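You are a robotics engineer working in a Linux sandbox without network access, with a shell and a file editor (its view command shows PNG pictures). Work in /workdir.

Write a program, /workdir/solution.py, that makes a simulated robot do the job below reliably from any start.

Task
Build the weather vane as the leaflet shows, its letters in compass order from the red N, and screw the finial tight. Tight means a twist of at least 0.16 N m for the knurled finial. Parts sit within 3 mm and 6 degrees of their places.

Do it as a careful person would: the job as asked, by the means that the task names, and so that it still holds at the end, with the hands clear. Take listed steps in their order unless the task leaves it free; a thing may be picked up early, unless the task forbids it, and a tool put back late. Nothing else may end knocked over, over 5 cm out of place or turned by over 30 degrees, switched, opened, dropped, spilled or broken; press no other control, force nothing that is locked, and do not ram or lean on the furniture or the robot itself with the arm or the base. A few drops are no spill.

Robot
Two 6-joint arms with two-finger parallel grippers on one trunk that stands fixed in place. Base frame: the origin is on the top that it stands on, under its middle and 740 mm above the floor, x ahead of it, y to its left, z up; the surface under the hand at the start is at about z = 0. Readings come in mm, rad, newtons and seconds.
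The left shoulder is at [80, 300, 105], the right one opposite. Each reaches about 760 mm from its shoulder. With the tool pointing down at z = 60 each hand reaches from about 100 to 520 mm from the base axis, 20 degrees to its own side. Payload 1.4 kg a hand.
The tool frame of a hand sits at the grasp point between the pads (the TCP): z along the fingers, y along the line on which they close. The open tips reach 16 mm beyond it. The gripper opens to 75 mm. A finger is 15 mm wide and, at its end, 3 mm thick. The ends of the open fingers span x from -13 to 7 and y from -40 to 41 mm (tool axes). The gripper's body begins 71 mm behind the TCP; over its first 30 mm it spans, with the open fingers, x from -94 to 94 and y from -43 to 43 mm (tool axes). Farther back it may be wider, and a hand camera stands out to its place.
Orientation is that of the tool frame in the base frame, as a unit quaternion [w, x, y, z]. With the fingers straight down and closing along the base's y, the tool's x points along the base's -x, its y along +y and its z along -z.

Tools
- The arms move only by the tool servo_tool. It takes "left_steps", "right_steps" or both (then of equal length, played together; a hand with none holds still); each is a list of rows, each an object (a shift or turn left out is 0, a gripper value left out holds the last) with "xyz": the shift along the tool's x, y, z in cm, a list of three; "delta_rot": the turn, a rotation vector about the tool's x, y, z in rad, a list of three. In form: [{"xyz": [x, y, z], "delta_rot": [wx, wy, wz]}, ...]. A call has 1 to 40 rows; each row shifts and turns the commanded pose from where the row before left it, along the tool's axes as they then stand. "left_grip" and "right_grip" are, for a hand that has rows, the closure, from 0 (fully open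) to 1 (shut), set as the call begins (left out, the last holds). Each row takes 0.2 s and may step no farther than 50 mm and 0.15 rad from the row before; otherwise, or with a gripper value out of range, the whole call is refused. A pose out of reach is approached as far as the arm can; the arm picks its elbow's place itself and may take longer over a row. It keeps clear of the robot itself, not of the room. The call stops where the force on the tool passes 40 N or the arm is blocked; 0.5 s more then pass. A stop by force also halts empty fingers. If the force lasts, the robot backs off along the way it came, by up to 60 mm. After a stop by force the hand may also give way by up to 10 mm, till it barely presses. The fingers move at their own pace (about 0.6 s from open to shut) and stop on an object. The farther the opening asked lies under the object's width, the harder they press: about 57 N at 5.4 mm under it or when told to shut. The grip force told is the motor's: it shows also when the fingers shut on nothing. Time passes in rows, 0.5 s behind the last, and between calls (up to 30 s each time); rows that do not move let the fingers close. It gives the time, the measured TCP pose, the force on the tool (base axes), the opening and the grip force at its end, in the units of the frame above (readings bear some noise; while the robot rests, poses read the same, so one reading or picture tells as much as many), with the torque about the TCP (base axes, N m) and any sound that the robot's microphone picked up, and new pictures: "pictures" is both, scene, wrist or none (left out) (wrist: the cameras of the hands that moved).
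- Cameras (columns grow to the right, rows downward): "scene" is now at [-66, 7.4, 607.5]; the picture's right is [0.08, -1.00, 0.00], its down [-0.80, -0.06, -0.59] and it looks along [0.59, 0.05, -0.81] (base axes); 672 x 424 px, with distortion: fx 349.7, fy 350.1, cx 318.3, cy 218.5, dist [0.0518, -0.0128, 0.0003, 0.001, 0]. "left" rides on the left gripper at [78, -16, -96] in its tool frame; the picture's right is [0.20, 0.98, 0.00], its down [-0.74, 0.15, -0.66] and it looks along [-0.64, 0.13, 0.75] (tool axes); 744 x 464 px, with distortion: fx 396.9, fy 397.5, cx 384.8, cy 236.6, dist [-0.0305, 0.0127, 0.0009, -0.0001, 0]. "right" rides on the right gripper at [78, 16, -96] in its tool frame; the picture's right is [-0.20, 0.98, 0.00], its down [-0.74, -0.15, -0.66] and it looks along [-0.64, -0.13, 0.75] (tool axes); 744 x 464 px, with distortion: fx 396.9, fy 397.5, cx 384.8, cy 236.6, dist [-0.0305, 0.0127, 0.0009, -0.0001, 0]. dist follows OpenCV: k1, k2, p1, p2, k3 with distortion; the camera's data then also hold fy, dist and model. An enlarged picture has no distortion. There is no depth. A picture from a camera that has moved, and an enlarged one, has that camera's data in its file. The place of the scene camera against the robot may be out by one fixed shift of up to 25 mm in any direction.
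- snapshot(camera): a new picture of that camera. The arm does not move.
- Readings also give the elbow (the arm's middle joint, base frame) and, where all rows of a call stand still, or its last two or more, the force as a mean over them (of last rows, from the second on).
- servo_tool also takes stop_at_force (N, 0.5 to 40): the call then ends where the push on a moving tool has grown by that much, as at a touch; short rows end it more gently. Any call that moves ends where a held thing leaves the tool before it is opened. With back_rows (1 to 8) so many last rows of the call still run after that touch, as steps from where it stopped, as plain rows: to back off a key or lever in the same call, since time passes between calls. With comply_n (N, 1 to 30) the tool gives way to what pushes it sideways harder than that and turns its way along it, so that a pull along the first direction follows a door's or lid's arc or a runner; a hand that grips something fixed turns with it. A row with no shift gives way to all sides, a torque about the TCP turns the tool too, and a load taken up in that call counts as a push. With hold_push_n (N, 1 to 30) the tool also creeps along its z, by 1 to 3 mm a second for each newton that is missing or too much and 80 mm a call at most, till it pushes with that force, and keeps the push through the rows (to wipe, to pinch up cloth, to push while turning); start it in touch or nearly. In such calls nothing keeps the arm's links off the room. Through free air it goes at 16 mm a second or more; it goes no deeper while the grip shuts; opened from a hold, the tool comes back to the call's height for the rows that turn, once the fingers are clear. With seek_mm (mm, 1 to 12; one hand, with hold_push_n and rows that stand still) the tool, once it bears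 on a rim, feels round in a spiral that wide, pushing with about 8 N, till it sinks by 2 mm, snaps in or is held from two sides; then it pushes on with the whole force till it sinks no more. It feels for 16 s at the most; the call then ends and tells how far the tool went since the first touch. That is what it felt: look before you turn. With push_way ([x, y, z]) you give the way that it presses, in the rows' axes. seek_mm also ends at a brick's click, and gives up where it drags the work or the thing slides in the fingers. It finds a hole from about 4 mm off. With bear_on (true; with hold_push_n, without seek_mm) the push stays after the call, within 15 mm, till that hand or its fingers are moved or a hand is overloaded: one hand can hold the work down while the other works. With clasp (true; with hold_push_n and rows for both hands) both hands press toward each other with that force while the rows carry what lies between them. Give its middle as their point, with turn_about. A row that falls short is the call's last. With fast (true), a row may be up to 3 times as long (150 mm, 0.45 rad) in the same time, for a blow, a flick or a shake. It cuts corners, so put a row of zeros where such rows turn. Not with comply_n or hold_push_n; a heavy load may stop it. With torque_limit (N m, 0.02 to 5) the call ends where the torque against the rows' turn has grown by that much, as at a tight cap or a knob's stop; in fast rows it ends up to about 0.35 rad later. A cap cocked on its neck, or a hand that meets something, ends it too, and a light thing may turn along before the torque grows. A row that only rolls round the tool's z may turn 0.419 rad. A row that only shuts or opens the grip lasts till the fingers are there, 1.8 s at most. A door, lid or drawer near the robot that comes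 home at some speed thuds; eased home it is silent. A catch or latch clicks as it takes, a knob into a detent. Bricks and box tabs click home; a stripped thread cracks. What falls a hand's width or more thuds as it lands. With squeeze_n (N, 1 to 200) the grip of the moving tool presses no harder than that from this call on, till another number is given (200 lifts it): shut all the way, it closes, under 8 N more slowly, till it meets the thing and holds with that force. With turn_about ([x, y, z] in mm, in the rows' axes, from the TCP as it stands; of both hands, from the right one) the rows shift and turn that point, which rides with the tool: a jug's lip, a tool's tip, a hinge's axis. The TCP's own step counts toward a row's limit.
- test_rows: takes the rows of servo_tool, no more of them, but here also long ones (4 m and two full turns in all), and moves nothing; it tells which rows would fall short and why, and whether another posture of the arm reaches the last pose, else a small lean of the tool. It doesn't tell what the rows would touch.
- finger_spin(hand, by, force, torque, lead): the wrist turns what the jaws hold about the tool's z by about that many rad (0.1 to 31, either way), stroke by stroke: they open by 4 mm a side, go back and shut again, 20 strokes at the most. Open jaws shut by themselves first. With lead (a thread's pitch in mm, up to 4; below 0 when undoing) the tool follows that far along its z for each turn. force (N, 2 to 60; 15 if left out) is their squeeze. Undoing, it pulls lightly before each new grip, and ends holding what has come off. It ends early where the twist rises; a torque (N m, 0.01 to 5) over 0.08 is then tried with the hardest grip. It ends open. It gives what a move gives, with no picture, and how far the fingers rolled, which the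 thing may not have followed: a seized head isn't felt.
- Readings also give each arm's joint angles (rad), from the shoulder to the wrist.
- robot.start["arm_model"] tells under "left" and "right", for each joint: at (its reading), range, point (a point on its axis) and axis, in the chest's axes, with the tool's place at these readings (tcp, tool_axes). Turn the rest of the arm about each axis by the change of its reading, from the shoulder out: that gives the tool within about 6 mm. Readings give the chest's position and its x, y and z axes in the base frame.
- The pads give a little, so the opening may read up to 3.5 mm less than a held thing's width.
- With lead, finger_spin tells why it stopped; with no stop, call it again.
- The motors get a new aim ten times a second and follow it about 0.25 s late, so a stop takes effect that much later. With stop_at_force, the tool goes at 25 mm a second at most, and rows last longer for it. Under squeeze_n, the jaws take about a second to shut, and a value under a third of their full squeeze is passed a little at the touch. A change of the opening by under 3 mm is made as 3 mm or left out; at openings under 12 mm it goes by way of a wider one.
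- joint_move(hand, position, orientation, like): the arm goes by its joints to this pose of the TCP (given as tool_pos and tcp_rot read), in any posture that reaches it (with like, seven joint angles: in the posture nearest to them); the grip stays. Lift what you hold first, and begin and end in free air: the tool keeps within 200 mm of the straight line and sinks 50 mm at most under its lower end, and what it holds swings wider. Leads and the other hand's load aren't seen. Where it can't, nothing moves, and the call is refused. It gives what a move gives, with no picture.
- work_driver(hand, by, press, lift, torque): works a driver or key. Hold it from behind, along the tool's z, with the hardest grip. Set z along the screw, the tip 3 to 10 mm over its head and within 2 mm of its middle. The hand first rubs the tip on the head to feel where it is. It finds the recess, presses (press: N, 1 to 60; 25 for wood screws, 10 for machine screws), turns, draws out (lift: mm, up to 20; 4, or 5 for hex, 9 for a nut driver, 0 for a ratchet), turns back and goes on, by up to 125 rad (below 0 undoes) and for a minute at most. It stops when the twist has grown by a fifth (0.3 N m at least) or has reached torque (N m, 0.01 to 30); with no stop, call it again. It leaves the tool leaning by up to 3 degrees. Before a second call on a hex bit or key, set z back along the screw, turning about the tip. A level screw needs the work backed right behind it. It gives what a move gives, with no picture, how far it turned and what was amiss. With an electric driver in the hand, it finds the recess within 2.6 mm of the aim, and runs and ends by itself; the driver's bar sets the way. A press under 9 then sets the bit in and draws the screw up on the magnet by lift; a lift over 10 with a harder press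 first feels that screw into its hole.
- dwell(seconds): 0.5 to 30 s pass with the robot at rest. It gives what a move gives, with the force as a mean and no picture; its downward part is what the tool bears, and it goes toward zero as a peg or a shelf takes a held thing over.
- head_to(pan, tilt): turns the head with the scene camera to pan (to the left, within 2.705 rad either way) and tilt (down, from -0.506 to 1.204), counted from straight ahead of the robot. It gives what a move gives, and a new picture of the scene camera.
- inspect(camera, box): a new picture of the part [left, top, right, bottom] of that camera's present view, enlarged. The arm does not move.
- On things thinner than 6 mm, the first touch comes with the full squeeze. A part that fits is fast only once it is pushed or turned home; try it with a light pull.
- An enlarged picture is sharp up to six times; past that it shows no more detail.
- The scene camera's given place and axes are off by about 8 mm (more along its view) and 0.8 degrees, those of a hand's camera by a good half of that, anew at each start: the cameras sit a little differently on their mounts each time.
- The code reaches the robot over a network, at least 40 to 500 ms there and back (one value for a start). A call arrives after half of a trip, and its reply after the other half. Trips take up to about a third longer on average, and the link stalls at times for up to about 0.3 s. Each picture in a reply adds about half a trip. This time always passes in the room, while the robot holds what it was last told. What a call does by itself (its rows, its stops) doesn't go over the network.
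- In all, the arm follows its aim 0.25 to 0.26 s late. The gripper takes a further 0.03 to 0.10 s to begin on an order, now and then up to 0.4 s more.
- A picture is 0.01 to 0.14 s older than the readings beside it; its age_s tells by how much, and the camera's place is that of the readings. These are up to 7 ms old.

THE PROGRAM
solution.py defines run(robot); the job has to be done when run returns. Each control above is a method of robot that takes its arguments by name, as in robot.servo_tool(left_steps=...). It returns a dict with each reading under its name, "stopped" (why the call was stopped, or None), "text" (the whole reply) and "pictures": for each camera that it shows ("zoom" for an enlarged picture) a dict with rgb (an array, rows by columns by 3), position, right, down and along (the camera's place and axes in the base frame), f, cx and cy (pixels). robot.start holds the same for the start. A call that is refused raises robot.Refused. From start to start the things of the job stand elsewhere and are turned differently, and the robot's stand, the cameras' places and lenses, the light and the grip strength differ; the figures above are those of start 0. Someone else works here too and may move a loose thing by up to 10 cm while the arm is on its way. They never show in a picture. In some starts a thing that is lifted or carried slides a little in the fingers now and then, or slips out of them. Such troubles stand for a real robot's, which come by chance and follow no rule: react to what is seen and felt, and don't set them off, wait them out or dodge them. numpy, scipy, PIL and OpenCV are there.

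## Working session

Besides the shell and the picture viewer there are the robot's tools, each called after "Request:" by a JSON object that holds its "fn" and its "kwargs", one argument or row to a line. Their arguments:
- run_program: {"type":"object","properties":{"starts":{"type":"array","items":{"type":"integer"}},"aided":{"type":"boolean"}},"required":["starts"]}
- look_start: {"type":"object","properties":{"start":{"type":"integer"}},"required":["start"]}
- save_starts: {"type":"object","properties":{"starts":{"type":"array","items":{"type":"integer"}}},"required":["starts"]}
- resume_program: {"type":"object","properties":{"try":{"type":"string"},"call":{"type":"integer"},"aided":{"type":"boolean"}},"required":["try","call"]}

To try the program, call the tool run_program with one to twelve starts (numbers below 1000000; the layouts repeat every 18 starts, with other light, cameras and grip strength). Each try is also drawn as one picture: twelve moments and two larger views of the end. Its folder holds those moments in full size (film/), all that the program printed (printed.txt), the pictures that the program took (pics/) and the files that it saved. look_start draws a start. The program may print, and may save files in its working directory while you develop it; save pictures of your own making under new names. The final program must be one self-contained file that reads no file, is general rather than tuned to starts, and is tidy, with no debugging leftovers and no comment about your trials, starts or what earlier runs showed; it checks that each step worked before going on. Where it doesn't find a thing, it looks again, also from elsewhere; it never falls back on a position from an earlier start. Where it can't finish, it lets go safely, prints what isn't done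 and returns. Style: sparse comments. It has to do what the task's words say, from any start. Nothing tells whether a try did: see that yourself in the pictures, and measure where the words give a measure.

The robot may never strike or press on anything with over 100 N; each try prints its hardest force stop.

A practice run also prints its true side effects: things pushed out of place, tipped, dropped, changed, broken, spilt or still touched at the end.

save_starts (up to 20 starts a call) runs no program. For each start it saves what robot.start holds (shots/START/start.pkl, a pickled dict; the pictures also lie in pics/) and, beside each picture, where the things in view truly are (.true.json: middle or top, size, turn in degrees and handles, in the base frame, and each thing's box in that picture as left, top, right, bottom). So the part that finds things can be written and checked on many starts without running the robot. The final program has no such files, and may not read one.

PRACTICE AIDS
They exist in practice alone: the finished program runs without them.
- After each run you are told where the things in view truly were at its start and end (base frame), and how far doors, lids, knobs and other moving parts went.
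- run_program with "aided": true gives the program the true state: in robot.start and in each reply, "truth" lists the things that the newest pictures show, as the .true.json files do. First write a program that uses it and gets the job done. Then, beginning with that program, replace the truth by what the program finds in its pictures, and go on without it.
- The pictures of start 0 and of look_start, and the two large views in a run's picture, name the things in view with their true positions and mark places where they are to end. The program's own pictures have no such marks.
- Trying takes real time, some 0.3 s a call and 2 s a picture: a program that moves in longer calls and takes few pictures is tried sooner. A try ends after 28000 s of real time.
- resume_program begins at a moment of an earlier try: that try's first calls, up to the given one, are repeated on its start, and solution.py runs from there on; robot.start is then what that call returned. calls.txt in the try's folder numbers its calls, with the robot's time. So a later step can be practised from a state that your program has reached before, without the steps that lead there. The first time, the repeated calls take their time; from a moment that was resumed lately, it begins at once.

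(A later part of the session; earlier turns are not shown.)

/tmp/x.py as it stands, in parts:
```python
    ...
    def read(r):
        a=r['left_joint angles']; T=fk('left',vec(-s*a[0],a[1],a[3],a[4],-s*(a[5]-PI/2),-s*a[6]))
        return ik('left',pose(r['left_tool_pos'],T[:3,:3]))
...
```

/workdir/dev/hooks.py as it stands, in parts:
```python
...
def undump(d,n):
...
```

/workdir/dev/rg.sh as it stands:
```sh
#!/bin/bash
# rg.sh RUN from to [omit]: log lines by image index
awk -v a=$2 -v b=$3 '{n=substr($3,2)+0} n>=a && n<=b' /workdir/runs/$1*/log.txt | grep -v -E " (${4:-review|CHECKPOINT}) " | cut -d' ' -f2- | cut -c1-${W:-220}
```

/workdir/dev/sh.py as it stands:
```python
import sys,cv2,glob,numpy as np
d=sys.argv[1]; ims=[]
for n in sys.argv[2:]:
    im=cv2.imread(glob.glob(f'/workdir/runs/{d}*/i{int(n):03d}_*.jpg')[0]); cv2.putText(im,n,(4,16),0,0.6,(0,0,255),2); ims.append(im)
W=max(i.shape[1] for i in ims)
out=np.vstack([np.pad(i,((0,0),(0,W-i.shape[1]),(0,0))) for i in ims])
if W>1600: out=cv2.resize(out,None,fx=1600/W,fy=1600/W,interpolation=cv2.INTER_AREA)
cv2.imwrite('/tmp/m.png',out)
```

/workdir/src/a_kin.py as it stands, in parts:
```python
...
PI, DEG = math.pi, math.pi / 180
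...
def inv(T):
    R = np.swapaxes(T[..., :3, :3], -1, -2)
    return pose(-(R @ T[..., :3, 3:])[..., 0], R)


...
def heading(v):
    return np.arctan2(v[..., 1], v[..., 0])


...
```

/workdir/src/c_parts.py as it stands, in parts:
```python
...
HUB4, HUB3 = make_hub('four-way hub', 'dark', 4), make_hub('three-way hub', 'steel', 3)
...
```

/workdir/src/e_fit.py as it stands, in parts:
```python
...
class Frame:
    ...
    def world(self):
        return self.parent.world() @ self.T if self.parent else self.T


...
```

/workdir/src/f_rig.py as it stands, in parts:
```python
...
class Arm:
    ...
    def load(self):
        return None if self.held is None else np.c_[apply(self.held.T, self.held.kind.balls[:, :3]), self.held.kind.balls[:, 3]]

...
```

View /tmp/m.png

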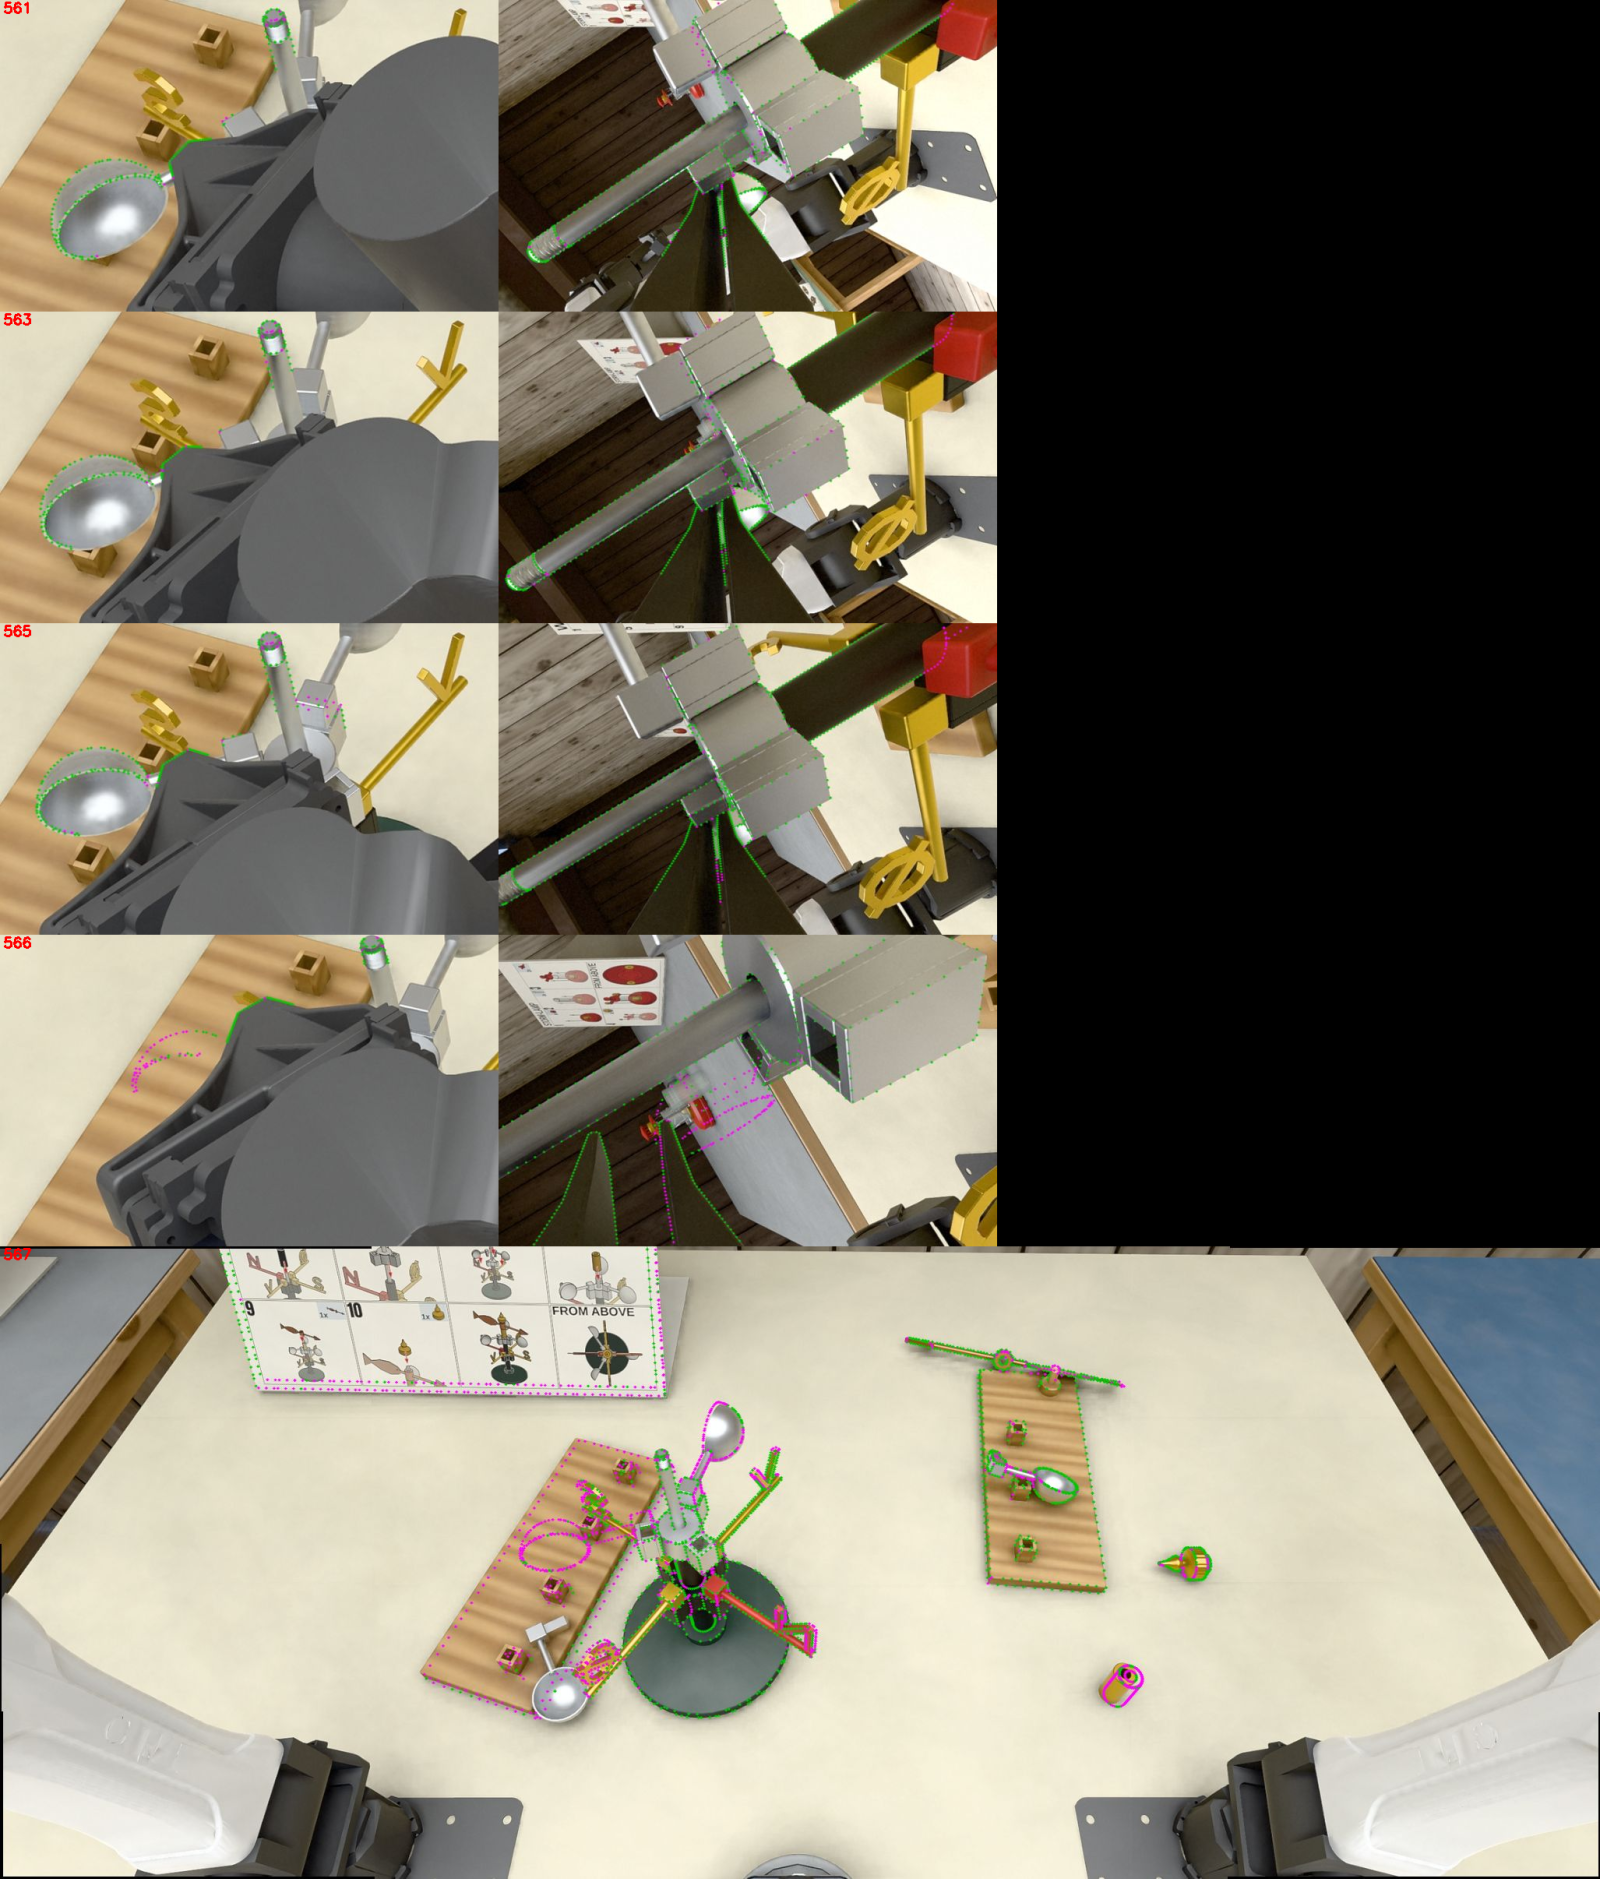

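```bash
cd /workdir && cat dev/und.py | head -20; cat > /tmp/t.py <<'EOF'
exec(open('/workdir/dev/und.py').read())
np.set_printoptions(precision=2,suppress=True,linewidth=200)
Ts=[]
for n in (561,562,563,564,565,566):
    w,arms,views,bodies,loose,search,ctx=undump('037_start38',n)
    a=arms[0]; Ts.append(a.frame.T)
    hub=[b for b in bodies if b.kind is HUB3][0]
    print(n,a.frame.T[:3,3],'y',a.frame.T[:3,1],'z',a.frame.T[:3,2],'hub',heading(hub.world()[:3,0])/DEG,'cup',heading(bodies[0].world()[:3,0])/DEG,a.opening, (a.order-a.read)*1000)
print(inv(Ts[-2])@Ts[-1], (Ts[-1]-Ts[-2])[:3,3])
print(inv(bodies[0].world())@Ts[-2]); print(inv(bodies[0].world())@Ts[-1])
EOF
python3 /tmp/t.py; sed -n '1326,1334p' runs/037_start38/calls.txt
```

```text
exec(open('/workdir/dev/vis.py').read()); exec(open('/workdir/dev/hooks.py').read())
SHOW=False
def note(*a): print(*map(_fmt,a))
561 [192.6  106.94 195.75] y [-0.36 -0.26 -0.9 ] z [ 0.31  0.87 -0.38] hub -112.91776366802463 cup 127.02554184515219 4.6 [ -0.58  10.75  13.67 -28.8   20.37   6.9 ]
562 [193.79 107.98 194.57] y [-0.37 -0.22 -0.9 ] z [ 0.35  0.87 -0.35] hub -115.61015494700067 cup 124.39499464530778 4.6 [  2.6   21.78  16.96 -15.72  23.91   9.7 ]
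563 [198.07 109.85 190.14] y [-0.38 -0.2  -0.9 ] z [ 0.44  0.82 -0.37] hub -121.06049187018458 cup 118.4041555964607 4.6 [  3.98  12.24 -10.64  -2.54  18.47   3.25]
564 [199.25 111.35 188.79] y [-0.37 -0.15 -0.92] z [ 0.49  0.81 -0.33] hub -125.34441109760483 cup 114.52699651777881 4.6 [  2.95  19.97  17.68 -27.48  23.14   7.25]
565 [202.63 112.9  185.85] y [-0.37 -0.11 -0.92] z [ 0.57  0.76 -0.32] hub -130.60817220238533 cup 109.16132279583125 4.6 [  3.08  16.51 -20.72  12.68  21.4    8.36]
566 [203.47 113.47 214.31] y [-0.37 -0.11 -0.92] z [ 0.57  0.75 -0.32] hub -135.5035831193877 cup 104.55396699259758 16.6 [  2.55 -20.06 -20.38  17.1   20.57   4.48]
[[  1.    -0.     0.    -5.93]
 [  0.     1.    -0.   -26.59]
 [ -0.     0.     1.    -8.3 ]
 [  0.     0.     0.     1.  ]] [ 0.84  0.57 28.46]
[[-0.8   0.03  0.61 14.36]
 [-0.55  0.37 -0.75  9.91]
 [-0.25 -0.93 -0.28 12.26]
 [ 0.    0.    0.    1.  ]]
[[-0.8   0.04  0.6  13.19]
 [-0.55  0.37 -0.75  9.57]
 [-0.25 -0.93 -0.27 40.72]
 [ 0.    0.    0.    1.  ]]
1326 2003.3 s inspect
1327 2003.5 s inspect
1328 2008.2 s servo_tool
1329 2008.3 s inspect
1330 2008.4 s inspect
1331 2010.1 s servo_tool
1332 2011.7 s servo_tool
1333 2011.8 s inspect
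1334 2011.9 s inspect
```

```bash
cd /workdir && W=170 bash dev/rg.sh 037_start38 160 226 'plant|review|turn|CHECKPOINT' | awk '{k=$1$3; if (k!=p || $3!="measure") print; p=k}' | head -70
```

```text
c459 i160 locate left 0 4 0 [0 0]
c461 i161 measure ((east l (0.70/357 0.19/273))) ([-4.92 -3.69 24.1 11.8] [0.37 -0.72 -1.04 4.18])
c464 i169 measure ((east l (0.34/166 0.21/383))) ([1.11 0.89 -1.54 0.55] [-1.51 2.47 1.53 0.91])
c464 i172 TROUBLE the east letter is not where it was
c483 i173 locate left 0.48 12 5 [12.4 1.41]
c483 i174 examine east letter (0.57 0.08 0.1 0.08 0.38 0.41 0.36 0.09 0.17 0.08 0.58 0.44 0.43 0.47 0.42 0.34 0.38 0.28 0.26 0.2 0.37 0.24 0.26 -0.02 0.04 0.47 0.42 0.34 
c485 i175 locate left 0.48 12 4 [8.15 1.34]
c485 i176 examine west letter (0.75 0.15 0.13 0.16 0.43 0.26 0.2 0.26 0.11 0.24 0.25 0.27 0.17) [4.11 2.06] [285.4 281.9 33.2] [-0.05 -0.02 1]
c487 i177 locate left 0.54 11 7 [10.8 1.42]
c487 i178 examine south letter (0.68 0.08 0.17 0.08 0.34 0.45 0.4 0.23 0.18 0.18 0.21 0.19 0.16) [1.83 1.23] [415.9 294.7 30.4] [-0.05 -0.03 1]
c489 i179 locate left 0.54 12 7 [5.15 1.07]
c489 i180 examine north letter (0.71 0.12 0.14 0.12 0.71 0.76 0.45 0.26 0.27 0.21 0.49 0.76 0.76) [1.4 2.1] [351.1 287.6 31] [-0.04 -0.03 1]
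c489 i181 PLAN north letter left peg 3.37 6 0 0
c489 i181 post right 60 1.55
c491 i181 locate right 0.62 9 5 [2.29 0.39]
c493 i182 measure ((four-w (0.83/483 0.77/403)) (foot (0.93/455 0.95/318)) (long s (0.53/38 0.88/105))) ([0.25 0.11 -1.3 0.37] [0.02 0.39 -0.01 0.21] [-0.02 -0.16 0 0])
c495 i185 locate left 0 5 0 [0 0]
c497 i186 locate left 0.51 5 2 [12.4 3.28]
c499 i187 measure ((north  (0.25/422 0.81/236))) ([-0.37 0.09 -0.19 0.24] [-1.66 0.96 1.34 2.72])
c500 i195 RESYNC left [-25.4 12.3 36.8 -114.9 -88.3 -8.45] [0.57 0.46 1.9 1.3 0.78 -0.91]
c503 i195 measure ((north  (0.12/337 0.06/199))) ([-2.73 -2.14 -1.12 0.89] [-0.44 -2.05 -1.65 4.63])
c503 i198 TROUBLE the north letter is not where it was
c523 i199 locate left 0.54 15 10 [12.4 1.62]
c523 i200 examine east letter (0.64 0.06 0.06 0 0.34 0.33 0.3 0.15 0.15 0.16 0.22 0.27 0.21) [1.44 1.15] [203.9 235 30.5] [-0.04 -0.03 1]
c525 i201 locate left 0.59 15 7 [4.52 1.09]
c525 i202 examine west letter (0.83 0.13 0.11 0.15 0.35 0.34 0.3 0.33 0.25 0.31 0.47 0.52 0.5) [0.67 0.23] [269 230.4 29.9] [-0.05 -0.02 1]
c527 i203 locate left 0.54 14 9 [2.59 0.94]
c527 i204 examine south letter (0.66 0.19 0.08 0.12 0.63 0.47 0.34 0.08 0.26 0.16 0.26 0.27 0.23) [5.36 2.52] [400 222.5 26.9] [-0 -0.04 1]
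c529 i205 locate left 0.55 15 10 [1.92 0.62]
c529 i206 examine north letter (0.8 0.19 0.08 0.08 0.44 0.37 0.4 0.23 0.23 0.19 0.79 0.44 0.79) [1.77 2.14] [332.6 224.7 30.6] [-0.04 -0.05 1]
c529 i207 PLAN south letter left peg 3.57 6 0 0
c529 i207 post right 60 1.55
c531 i207 locate right 0.64 9 6 [2.74 0.32]
c533 i208 measure ((four-w (0.83/483 0.78/398)) (foot (0.93/455 0.95/311)) (long s (0.58/38 0.73/105))) ([1.91 -0.67 -0.68 0.56] [0.01 0.39 -0 0.22] [-0.02 -0.15 0 0])
c535 i211 locate left 0 4 0 [0 0]
c537 i212 locate left 0.58 6 3 [12.8 3.5]
c539 i213 measure ((south  (0.20/408 0.60/291))) ([0.21 0.04 0.11 0.04] [-3.01 -3.36 -1 2.42])
c540 i221 RESYNC left [-31.8 42 47.4 -93.7 -117.7 -6.91] [0.28 0.44 1.8 1.11 0.81 -1.14]
c543 i221 measure ((south  (0.16/302 0.20/346))) ([0.5 -1.86 -4.74 0.68] [-0.25 -0.5 2.13 3])
c543 i224 TROUBLE the south letter is not where it was
c561 i225 locate left 0.63 16 10 [6.02 0.93]
c561 i226 examine finial (0.77 0.78 0.76 0.78 0.78 0.74 0.76 0.29 0.21 0.19 0.77 0.79 0.37) [0.57 10.2] [352.2 130.4 13.4] [1 -0.09 0.01]
```

```bash
cd /workdir && W=200 bash dev/rg.sh 037_start40 486 522 'review|turn|CHECKPOINT' | awk '{k=$1$3; if (k!=p || $3!="measure") print; p=k}' | head -70; grep " plant " runs/037_start40/log.txt | awk '{ if ($0 ~ /\[-?[0-9]*[3-9](\.[0-9]*)? |\[-?[1-9][0-9]| -?[0-9]*[3-9](\.[0-9]*)?\]| -?[1-9][0-9](\.[0-9])?\]/) print }' | cut -c1-100
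```

```text
c1255 i486 measure ((finial (0.84/201 0.84/207))) ([0.31 0.33 0.3 0.54] [-0.2 0.2 0.39 0.19])
c1258 i487 measure ((finial (0.83/191 0.86/206))) ([-0.07 0.29 0.68 0.19] [-0.01 0.07 0.08 0.18])
c1261 i488 measure ((finial (0.85/192 0.83/209))) ([-0.17 0.17 0.52 0.09] [-0.09 0.07 0.09 1.07])
c1261 i489 pick miss [0.67 0.1 -0.02]
c1263 i489 width 26.7 [0.33 0.46 -1.15]
c1266 i489 measure ((finial (0.79/135 0.87/184))) ([-0.46 0.28 0.41 0.21] [1.37 -0.04 -1.02 0.62])
c1266 i490 DELIVER screw 7.98 0
c1266 i490 post left 23 3.27
c1268 i490 locate right 0 2 0 [0 0]
c1270 i491 locate right 0.69 3 3 [1.3 1.59]
c1272 i492 plant (0.97) 488.6 [-1.17 0.11]
c1275 i492 measure ((finial (0.05/2 0.84/182 0.55/129)) (foot (0.53/51 0.69/46 0.77/43)) (brass  (0.96/46 0.00/1 0.94/3))) ([-0.38 0.25 -0.01 1.29] [-0.07 -0.24 -0.07 0.17] [0.56 0.07 0 0] [-0.53 -0.1
c1275 i501 off [0.56 2.55 12] [0.85 -1.33 -0.37]
c1279 i501 measure ((finial (0.74/1 0.83/184 0.68/139)) (foot (0.67/38 0.88/42 0.84/43)) (brass  (0.97/60 0.35/4 0.90/3))) ([-0.84 2.38 -0.03 0.2] [-0.03 -0.03 0.02 0.11] [0.07 -0.01 0 0] [-0.1 -0.01 
c1279 i504 off [0.2 0.18 6.26] [0.04 0.27 -0.8]
c1283 i504 measure ((finial (0.62/3 0.83/167 0.62/124)) (foot (0.81/15 0.89/33 0.55/34)) (brass  (0.97/66 0.79/17 0.93/28))) ([-0.47 -0.19 -0.2 0.51] [-0.28 -0.49 0.05 0.31] [-0 -0.02 -0 0] [-0.09 -0.
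c1283 i507 off [-0.28 0.76 -0.78] [0.33 1.02 -1.1]
c1289 i507 measure ((finial (0.11/52 0.16/209 0.28/184)) (foot (0.72/17 0.77/23 0.63/23))) ([1.2 -2.61 0.02 1.94] [-1.58 -0.41 -0.54 0.19] [0.2 0.21 -3.2 2.62] [0.02 0.05 -0 0])
c1289 i508 seated finial 0.2 [-0.29 -0 -3.2] [-1.75 -1.94 -0.13]
c1289 i508 TROUBLE the finial is not seen on the vane
c1304 i509 STROKES right 21.2 48 72
c1304 i509 post left 37 3.17
c1306 i509 locate left 0.6 11 9 [5.64 1.4]
c1308 i510 measure ((foot (0.42/17 0.65/23)) (brass  (0.95/76 0.81/86)) (finial (0.01/189 0.18/198))) ([0.27 -1.17 -0.09 0.45] [0.23 -0.24 0 0])
c1308 i513 TROUBLE the right arm has no room where it has to go
c1322 i514 STROKES right 26.1 36 60
c1322 i514 post left 37 3.77
c1324 i514 locate left 0.6 10 8 [3.99 1.01]
c1326 i515 measure ((foot (0.42/17 0.80/23)) (brass  (0.94/76 0.86/87)) (finial (0.02/189 0.18/200))) ([-0.05 2.93 -0.12 0.49] [0.25 -0.25 0 0])
c1328 i518 locate right 0.58 5 4 [2.29 1.11]
c1330 i519 measure ((finial (0.09/185 0.35/182)) (foot (0.45/14 0.35/19))) ([-0.93 0 0.59 5.57] [-0.02 0.31 -0.43 0.97] [0.04 0.62 -0 0])
c1330 i521 TROUBLE the finial is not where it was
```

```bash
cd /workdir && python3 dev/sh.py 037_start40 501 504 507 && grep " plant " runs/037_start40/log.txt | sed -n '1p;$p'; python3 - <<'EOF'
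import pickle,glob,re
fs=sorted(glob.glob('/workdir/runs/037_start40/ck*.pkl'),key=lambda f:int(re.findall(r'ck(\d+)',f)[0]))
for f in fs: st=pickle.load(open(f,'rb')); print(re.findall(r'ck(\d+)',f)[0], st['things'][0][1][:2,3].round(0), end='; ')
EOF
```

```text
244s c80 i25 plant (0.94) 677.5 [-0.1 -0.5]
2145s c1272 i492 plant (0.97) 488.6 [-1.17 0.11]
42 [ 518. -133.]; 44 [ 518. -133.]; 46 [ 518. -133.]; 48 [ 518. -133.]; 52 [ 518. -133.]; 57 [ 518. -133.]; 140 [ 518. -133.]; 164 [ 518. -133.]; 224 [ 518. -133.]; 277 [ 519. -133.]; 293 [ 518. -134.]; 353 [ 518. -134.]; 375 [ 519. -133.]; 395 [ 519. -133.]; 443 [ 519. -133.]; 459 [ 519. -133.]; 480 [ 513. -182.]; 482 [ 513. -182.]; 520 [ 513. -182.]; 522 [ 513. -182.]; 550 [ 513. -182.]; 567 [ 514. -181.]; 587 [ 513. -182.]; 671 [ 513. -182.]; 758 [ 513. -182.]; 813 [ 514. -182.]; 885 [ 514. -182.]; 900 [ 514. -182.]; 952 [ 514. -182.]; 973 [ 513. -182.]; 1033 [ 514. -182.]; 1134 [ 513. -182.]; 1179 [ 514. -182.]; 1248 [ 514. -182.]; 1304 [ 513. -182.]; 1322 [ 513. -182.]; 1345 [ 513. -182.]; 1358 [ 513. -182.]; 1371 [ 513. -182.]; 1384 [ 513. -182.]; 1397 [ 513. -182.]; 1410 [ 513. -182.]; 1423 [ 513. -182.]; 
```

View /tmp/m.png

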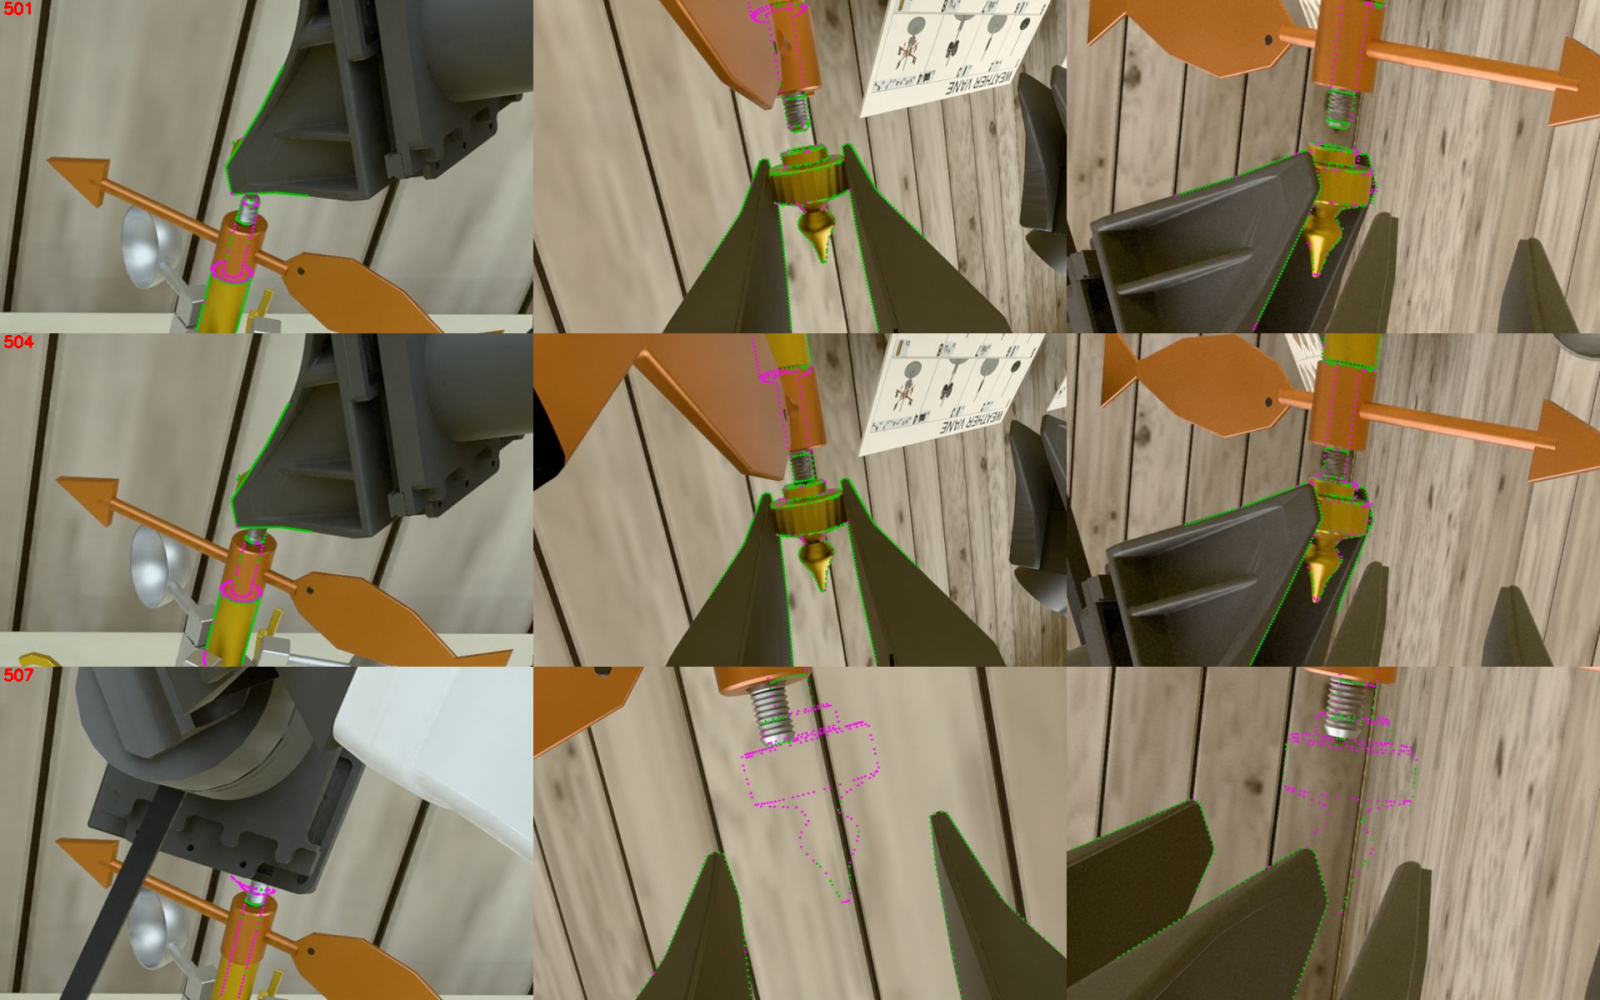

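```bash
cd /workdir && grep -n "^SEATS\|MAST_TOP =" src/*.py; for f in runs/0{2[5-9],3}*/log.txt; do awk -v f=$f '$4=="DELIVER"&&$5=="screw"{on=1;s=""} on&&$4=="off"{a=b;b=$5" "$6" "$7" "$8" "$9" "$10} on&&$4=="seated"{print substr(f,6,12), "|",a,"|",b,"|",$6,$7,$8,$9,$10,$11,$12; on=0; g=1} g&&$4=="finial"{print "      first height",$5; g=0}' $f; done 2>/dev/null | paste - - | cut -c1-210; sed -n '/^FINIAL/,/^$/p' src/c_parts.py | head -8
```

```text
src/c_parts.py:131:SEATS, WAYS = COLLAR + np.cumsum([0, 50, HUB_HEIGHT, 50, HUB_HEIGHT, 40, 27.5]), {HUB4: 4, HUB3: 3}
028_start17/ | [-0.44 0.6 3.88] [-0.07 0.15 -0.05] | [-0.14 -0.01 -1.76] [-0.41 0.13 -0.45] | 0.86 [-0.05 -0.21 -1.81] [0.52 -0.29 0.78]	      first height 7.2
028_start5/l | [-0.15 0.41 2.99] [-0.23 -0.73 -0.53] | [-0.23 -0.1 -3.38] [-0.07 -0.35 -0.64] | 0.84 [-0.04 0.22 -0.36] [0.36 -0.45 -2.01]	      first height 7.14
029_start44/ | [1.19 -0.62 -0.58] [-0.98 -0.54 0.31] | [0.09 0.12 -3.31] [0.61 -0.24 0.06] | 0.83 [-0.13 0.03 1.53] [-0.24 1.05 -1.39]	      first height 8.06
029_start46/ | [0.12 0.59 4.76] [0.18 -0.26 0.05] | [0.58 0.21 -3.05] [-0.11 -0.47 -0.07] | 0.78 [-0.1 -0.01 2.99] [-1.14 -0.9 0.65]	      first height 7.9
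033_start48/ | [0.38 -0.06 4.32] [0.33 0.3 -0.12] | [0.39 -0.15 -2.88] [-0.01 -0.32 -0.29] | 0.85 [-0.02 -0.05 -0.67] [-0.09 -1.7 -1.75]	      first height 7.54
033_start49/ | [0.85 -0.01 4.13] [-0.42 0.33 -0.34] | [0.43 -0.21 -3.39] [-0.22 -0.2 -0.88] | 0.86 [0.03 0.03 -0.01] [0.72 -0.1 0.28]	      first height 7.25
033_start50/ | [0.16 0.33 -0.47] [1.13 0.26 -0.8] | [0.16 0.2 -3.43] [-0.46 -0.26 -0.05] | 0.8 [-0.07 0.1 0.16] [0.73 0.8 1.13]	      first height 7.33
034_start36/ | [-0.4 -0.32 5.88] [0.36 -0.12 -0.21] | [-0.62 -0.03 -3.2] [-0.08 0.6 -0.75] | 0.81 [-0.02 -0.02 -0.4] [-0.08 0.06 1.14]	      first height 7.63
034_start43/ | [0.09 -0.07 -0.25] [-0.05 0.24 1.12] | [1.28 0.11 -2.98] [0.71 0.2 1.37] | 0.71 [0.04 0.1 0.95] [0.75 -0.27 -0.09]	      first height 7.65
034_start55/ | [-0.61 -0.74 5] [-0.15 -0.53 -0.09] | [-1 -0 -2.92] [-0.68 -0 -0.1] | 0.74 [-0.15 0.1 -0.55] [-0.12 -0.16 -0.53]	      first height 7.43
034_start65/ | [-0.47 -0.09 5.25] [0.11 0.36 -0.31] | [-0.38 -0.06 -2.92] [0.06 0.4 -0.58] | 0.81 [-0.25 -0.04 1.49] [1.09 -0.42 2.14]	      first height 7.65
034_start69/ | [-0.94 -0.23 1.41] [-0.02 0.23 -0.17] | [-0.51 0.07 -2.72] [0.48 0.16 -0.5] | 0.78 [0.03 -0.01 0.73] [-0.2 -0.07 -1.26]	      first height 7.76
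034_start70/ | [-0.43 0.2 4.1] [0.47 -0.08 -0.07] | [-0.11 0.18 -0.87] [-0.27 -0.63 -0.14] | 0.88 [-0.04 0.03 -2.66] [-1.26 -0.24 0.52]	      first height 7.78
037_start38/ | [0.19 -0.91 3.96] [-0.34 -0.58 -0.14] | [-0.02 0.18 -3.48] [0.34 0.13 -0.18] | 0.87 [0.17 0.01 -0.33] [-0.44 0.56 -1.14]	      first height 7.42
037_start40/ | [0.2 0.18 6.26] [0.04 0.27 -0.8] | [-0.28 0.76 -0.78] [0.33 1.02 -1.1] | 0.2 [-0.29 -0 -3.2] [-1.75 -1.94 -0.13]	037_start41/ | [0.87 0.21 3.36] [0.18 0.31 0.15] | [0.56 -0.47 -2.86] [0.22 0.51 -
      first height 7.82	037_start57/ | [-0.57 0.13 4.47] [0.03 -0.11 0.15] | [-0.63 0.25 -3.45] [-1 0.05 -0.42] | 0.77 [-0.06 0.05 0.78] [0.19 -0.24 0.9]
      first height 7.53	037_start60/ | [0.71 0.52 4.35] [-0.18 -0.02 -0.11] | [0.41 0.11 -0.7] [0.29 0.25 -0.1] | 0.72 [-0.09 0.13 -1.88] [-0.04 -0.83 0.02]
      first height 7.59	037_start63/ | [-0.11 -0.24 4.06] [0.01 -0.25 0.05] | [0.6 -0.24 -3.45] [-0.51 -0.04 0.51] | 0.82 [0.3 -0.2 -0.13] [-0.93 -0.04 -1.44]
      first height 7.54	
```

```bash
cd /workdir && grep -E " (mount|locate|rack|TROUBLE|PLAN|calib[a-z]*) " runs/037_start38/log.txt | head -48 | cut -d' ' -f2- | cut -c1-110; python3 dev/sh.py 037_start38 160 161 173 186 187
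```

```text
c7 i0 mount left 0.97 [74.9 -15 -86]
c15 i0 mount right 0.97 [88.8 19.6 -99.7]
c32 i1 locate left 0.67 5 4 [20.9 6.62]
c32 i2 rack (0.8 0.63)
c35 i2 locate right 0.69 10 9 [9 2.27]
c35 i3 rack (0.83 0.65)
c37 i3 locate right 0.76 12 11 [9.41 1.3]
c40 i4 locate right 0.65 12 7 [4.46 0.51]
c42 i6 locate right 0.64 4 2 [2.91 0.92]
c45 i9 locate right 0.67 14 9 [1.17 0.31]
c47 i11 locate left 0.36 11 4 [8.06 2.25]
c49 i13 locate right 0.67 14 12 [1.46 0.69]
c49 i15 PLAN long sleeve right slide 7.39 18 0 0
c52 i15 locate right 0.61 8 4 [6.95 0.72]
c54 i16 locate right 0.58 8 5 [1.57 0.15]
c69 i21 locate right 0 0 0 [0 0]
c110 i35 PLAN four-way hub right slide 9.46 14.6 0 0
c112 i35 locate right 0 2 0 [0 0]
c132 i56 TROUBLE the right hand seems too far from its readings
c147 i56 review cup rack 0.86 True 1
c147 i56 review letter rack 0.89 True 1
c149 i57 locate right 0.57 6 4 [4.67 0.95]
c152 i59 locate left 0.63 9 8 [6.67 2.38]
c152 i61 PLAN four-way hub left slide 9.41 14.6 0 0
c154 i61 locate right 0.88 1 1 [4.87 3.17]
c158 i63 locate left 0.81 2 2 [12.1 1.52]
c179 i70 locate left 0.68 5 5 [9.53 1.1]
c220 i83 TROUBLE the four-way hub binds on its way down
c236 i83 review cup rack 0.86 True 1
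c236 i83 review letter rack 0.88 True 1
c238 i84 locate right 0.67 3 3 [5.35 0.19]
c242 i86 locate left 0.65 3 2 [2.9 0.83]
c283 i103 TROUBLE the four-way hub binds on its way down
c299 i103 review cup rack 0.86 True 1
c299 i103 review letter rack 0.88 True 1
c301 i104 locate left 0.59 8 5 [8.96 0.94]
c311 i107 locate right 0.67 12 6 [1.6 0.29]
c311 i109 PLAN four-way hub right slide 10.4 14.6 0 0
c313 i109 locate right 0.67 11 8 [1.73 0.43]
c331 i115 locate right 0.7 6 6 [7.13 0.18]
c378 i133 PLAN brass sleeve left lay 14.8 18 0 0
c381 i133 locate left 0.63 3 3 [12 2.03]
c383 i135 TROUBLE the brass sleeve lies otherwise than was thought
c398 i135 review cup rack 0.86 True 1
c398 i135 review letter rack 0.87 True 1
c400 i136 locate left 0.56 9 6 [2.32 0.64]
c400 i138 PLAN brass sleeve left lay 22 18 0 0
c402 i138 locate left 0.65 3 3 [9.48 4.57]
```

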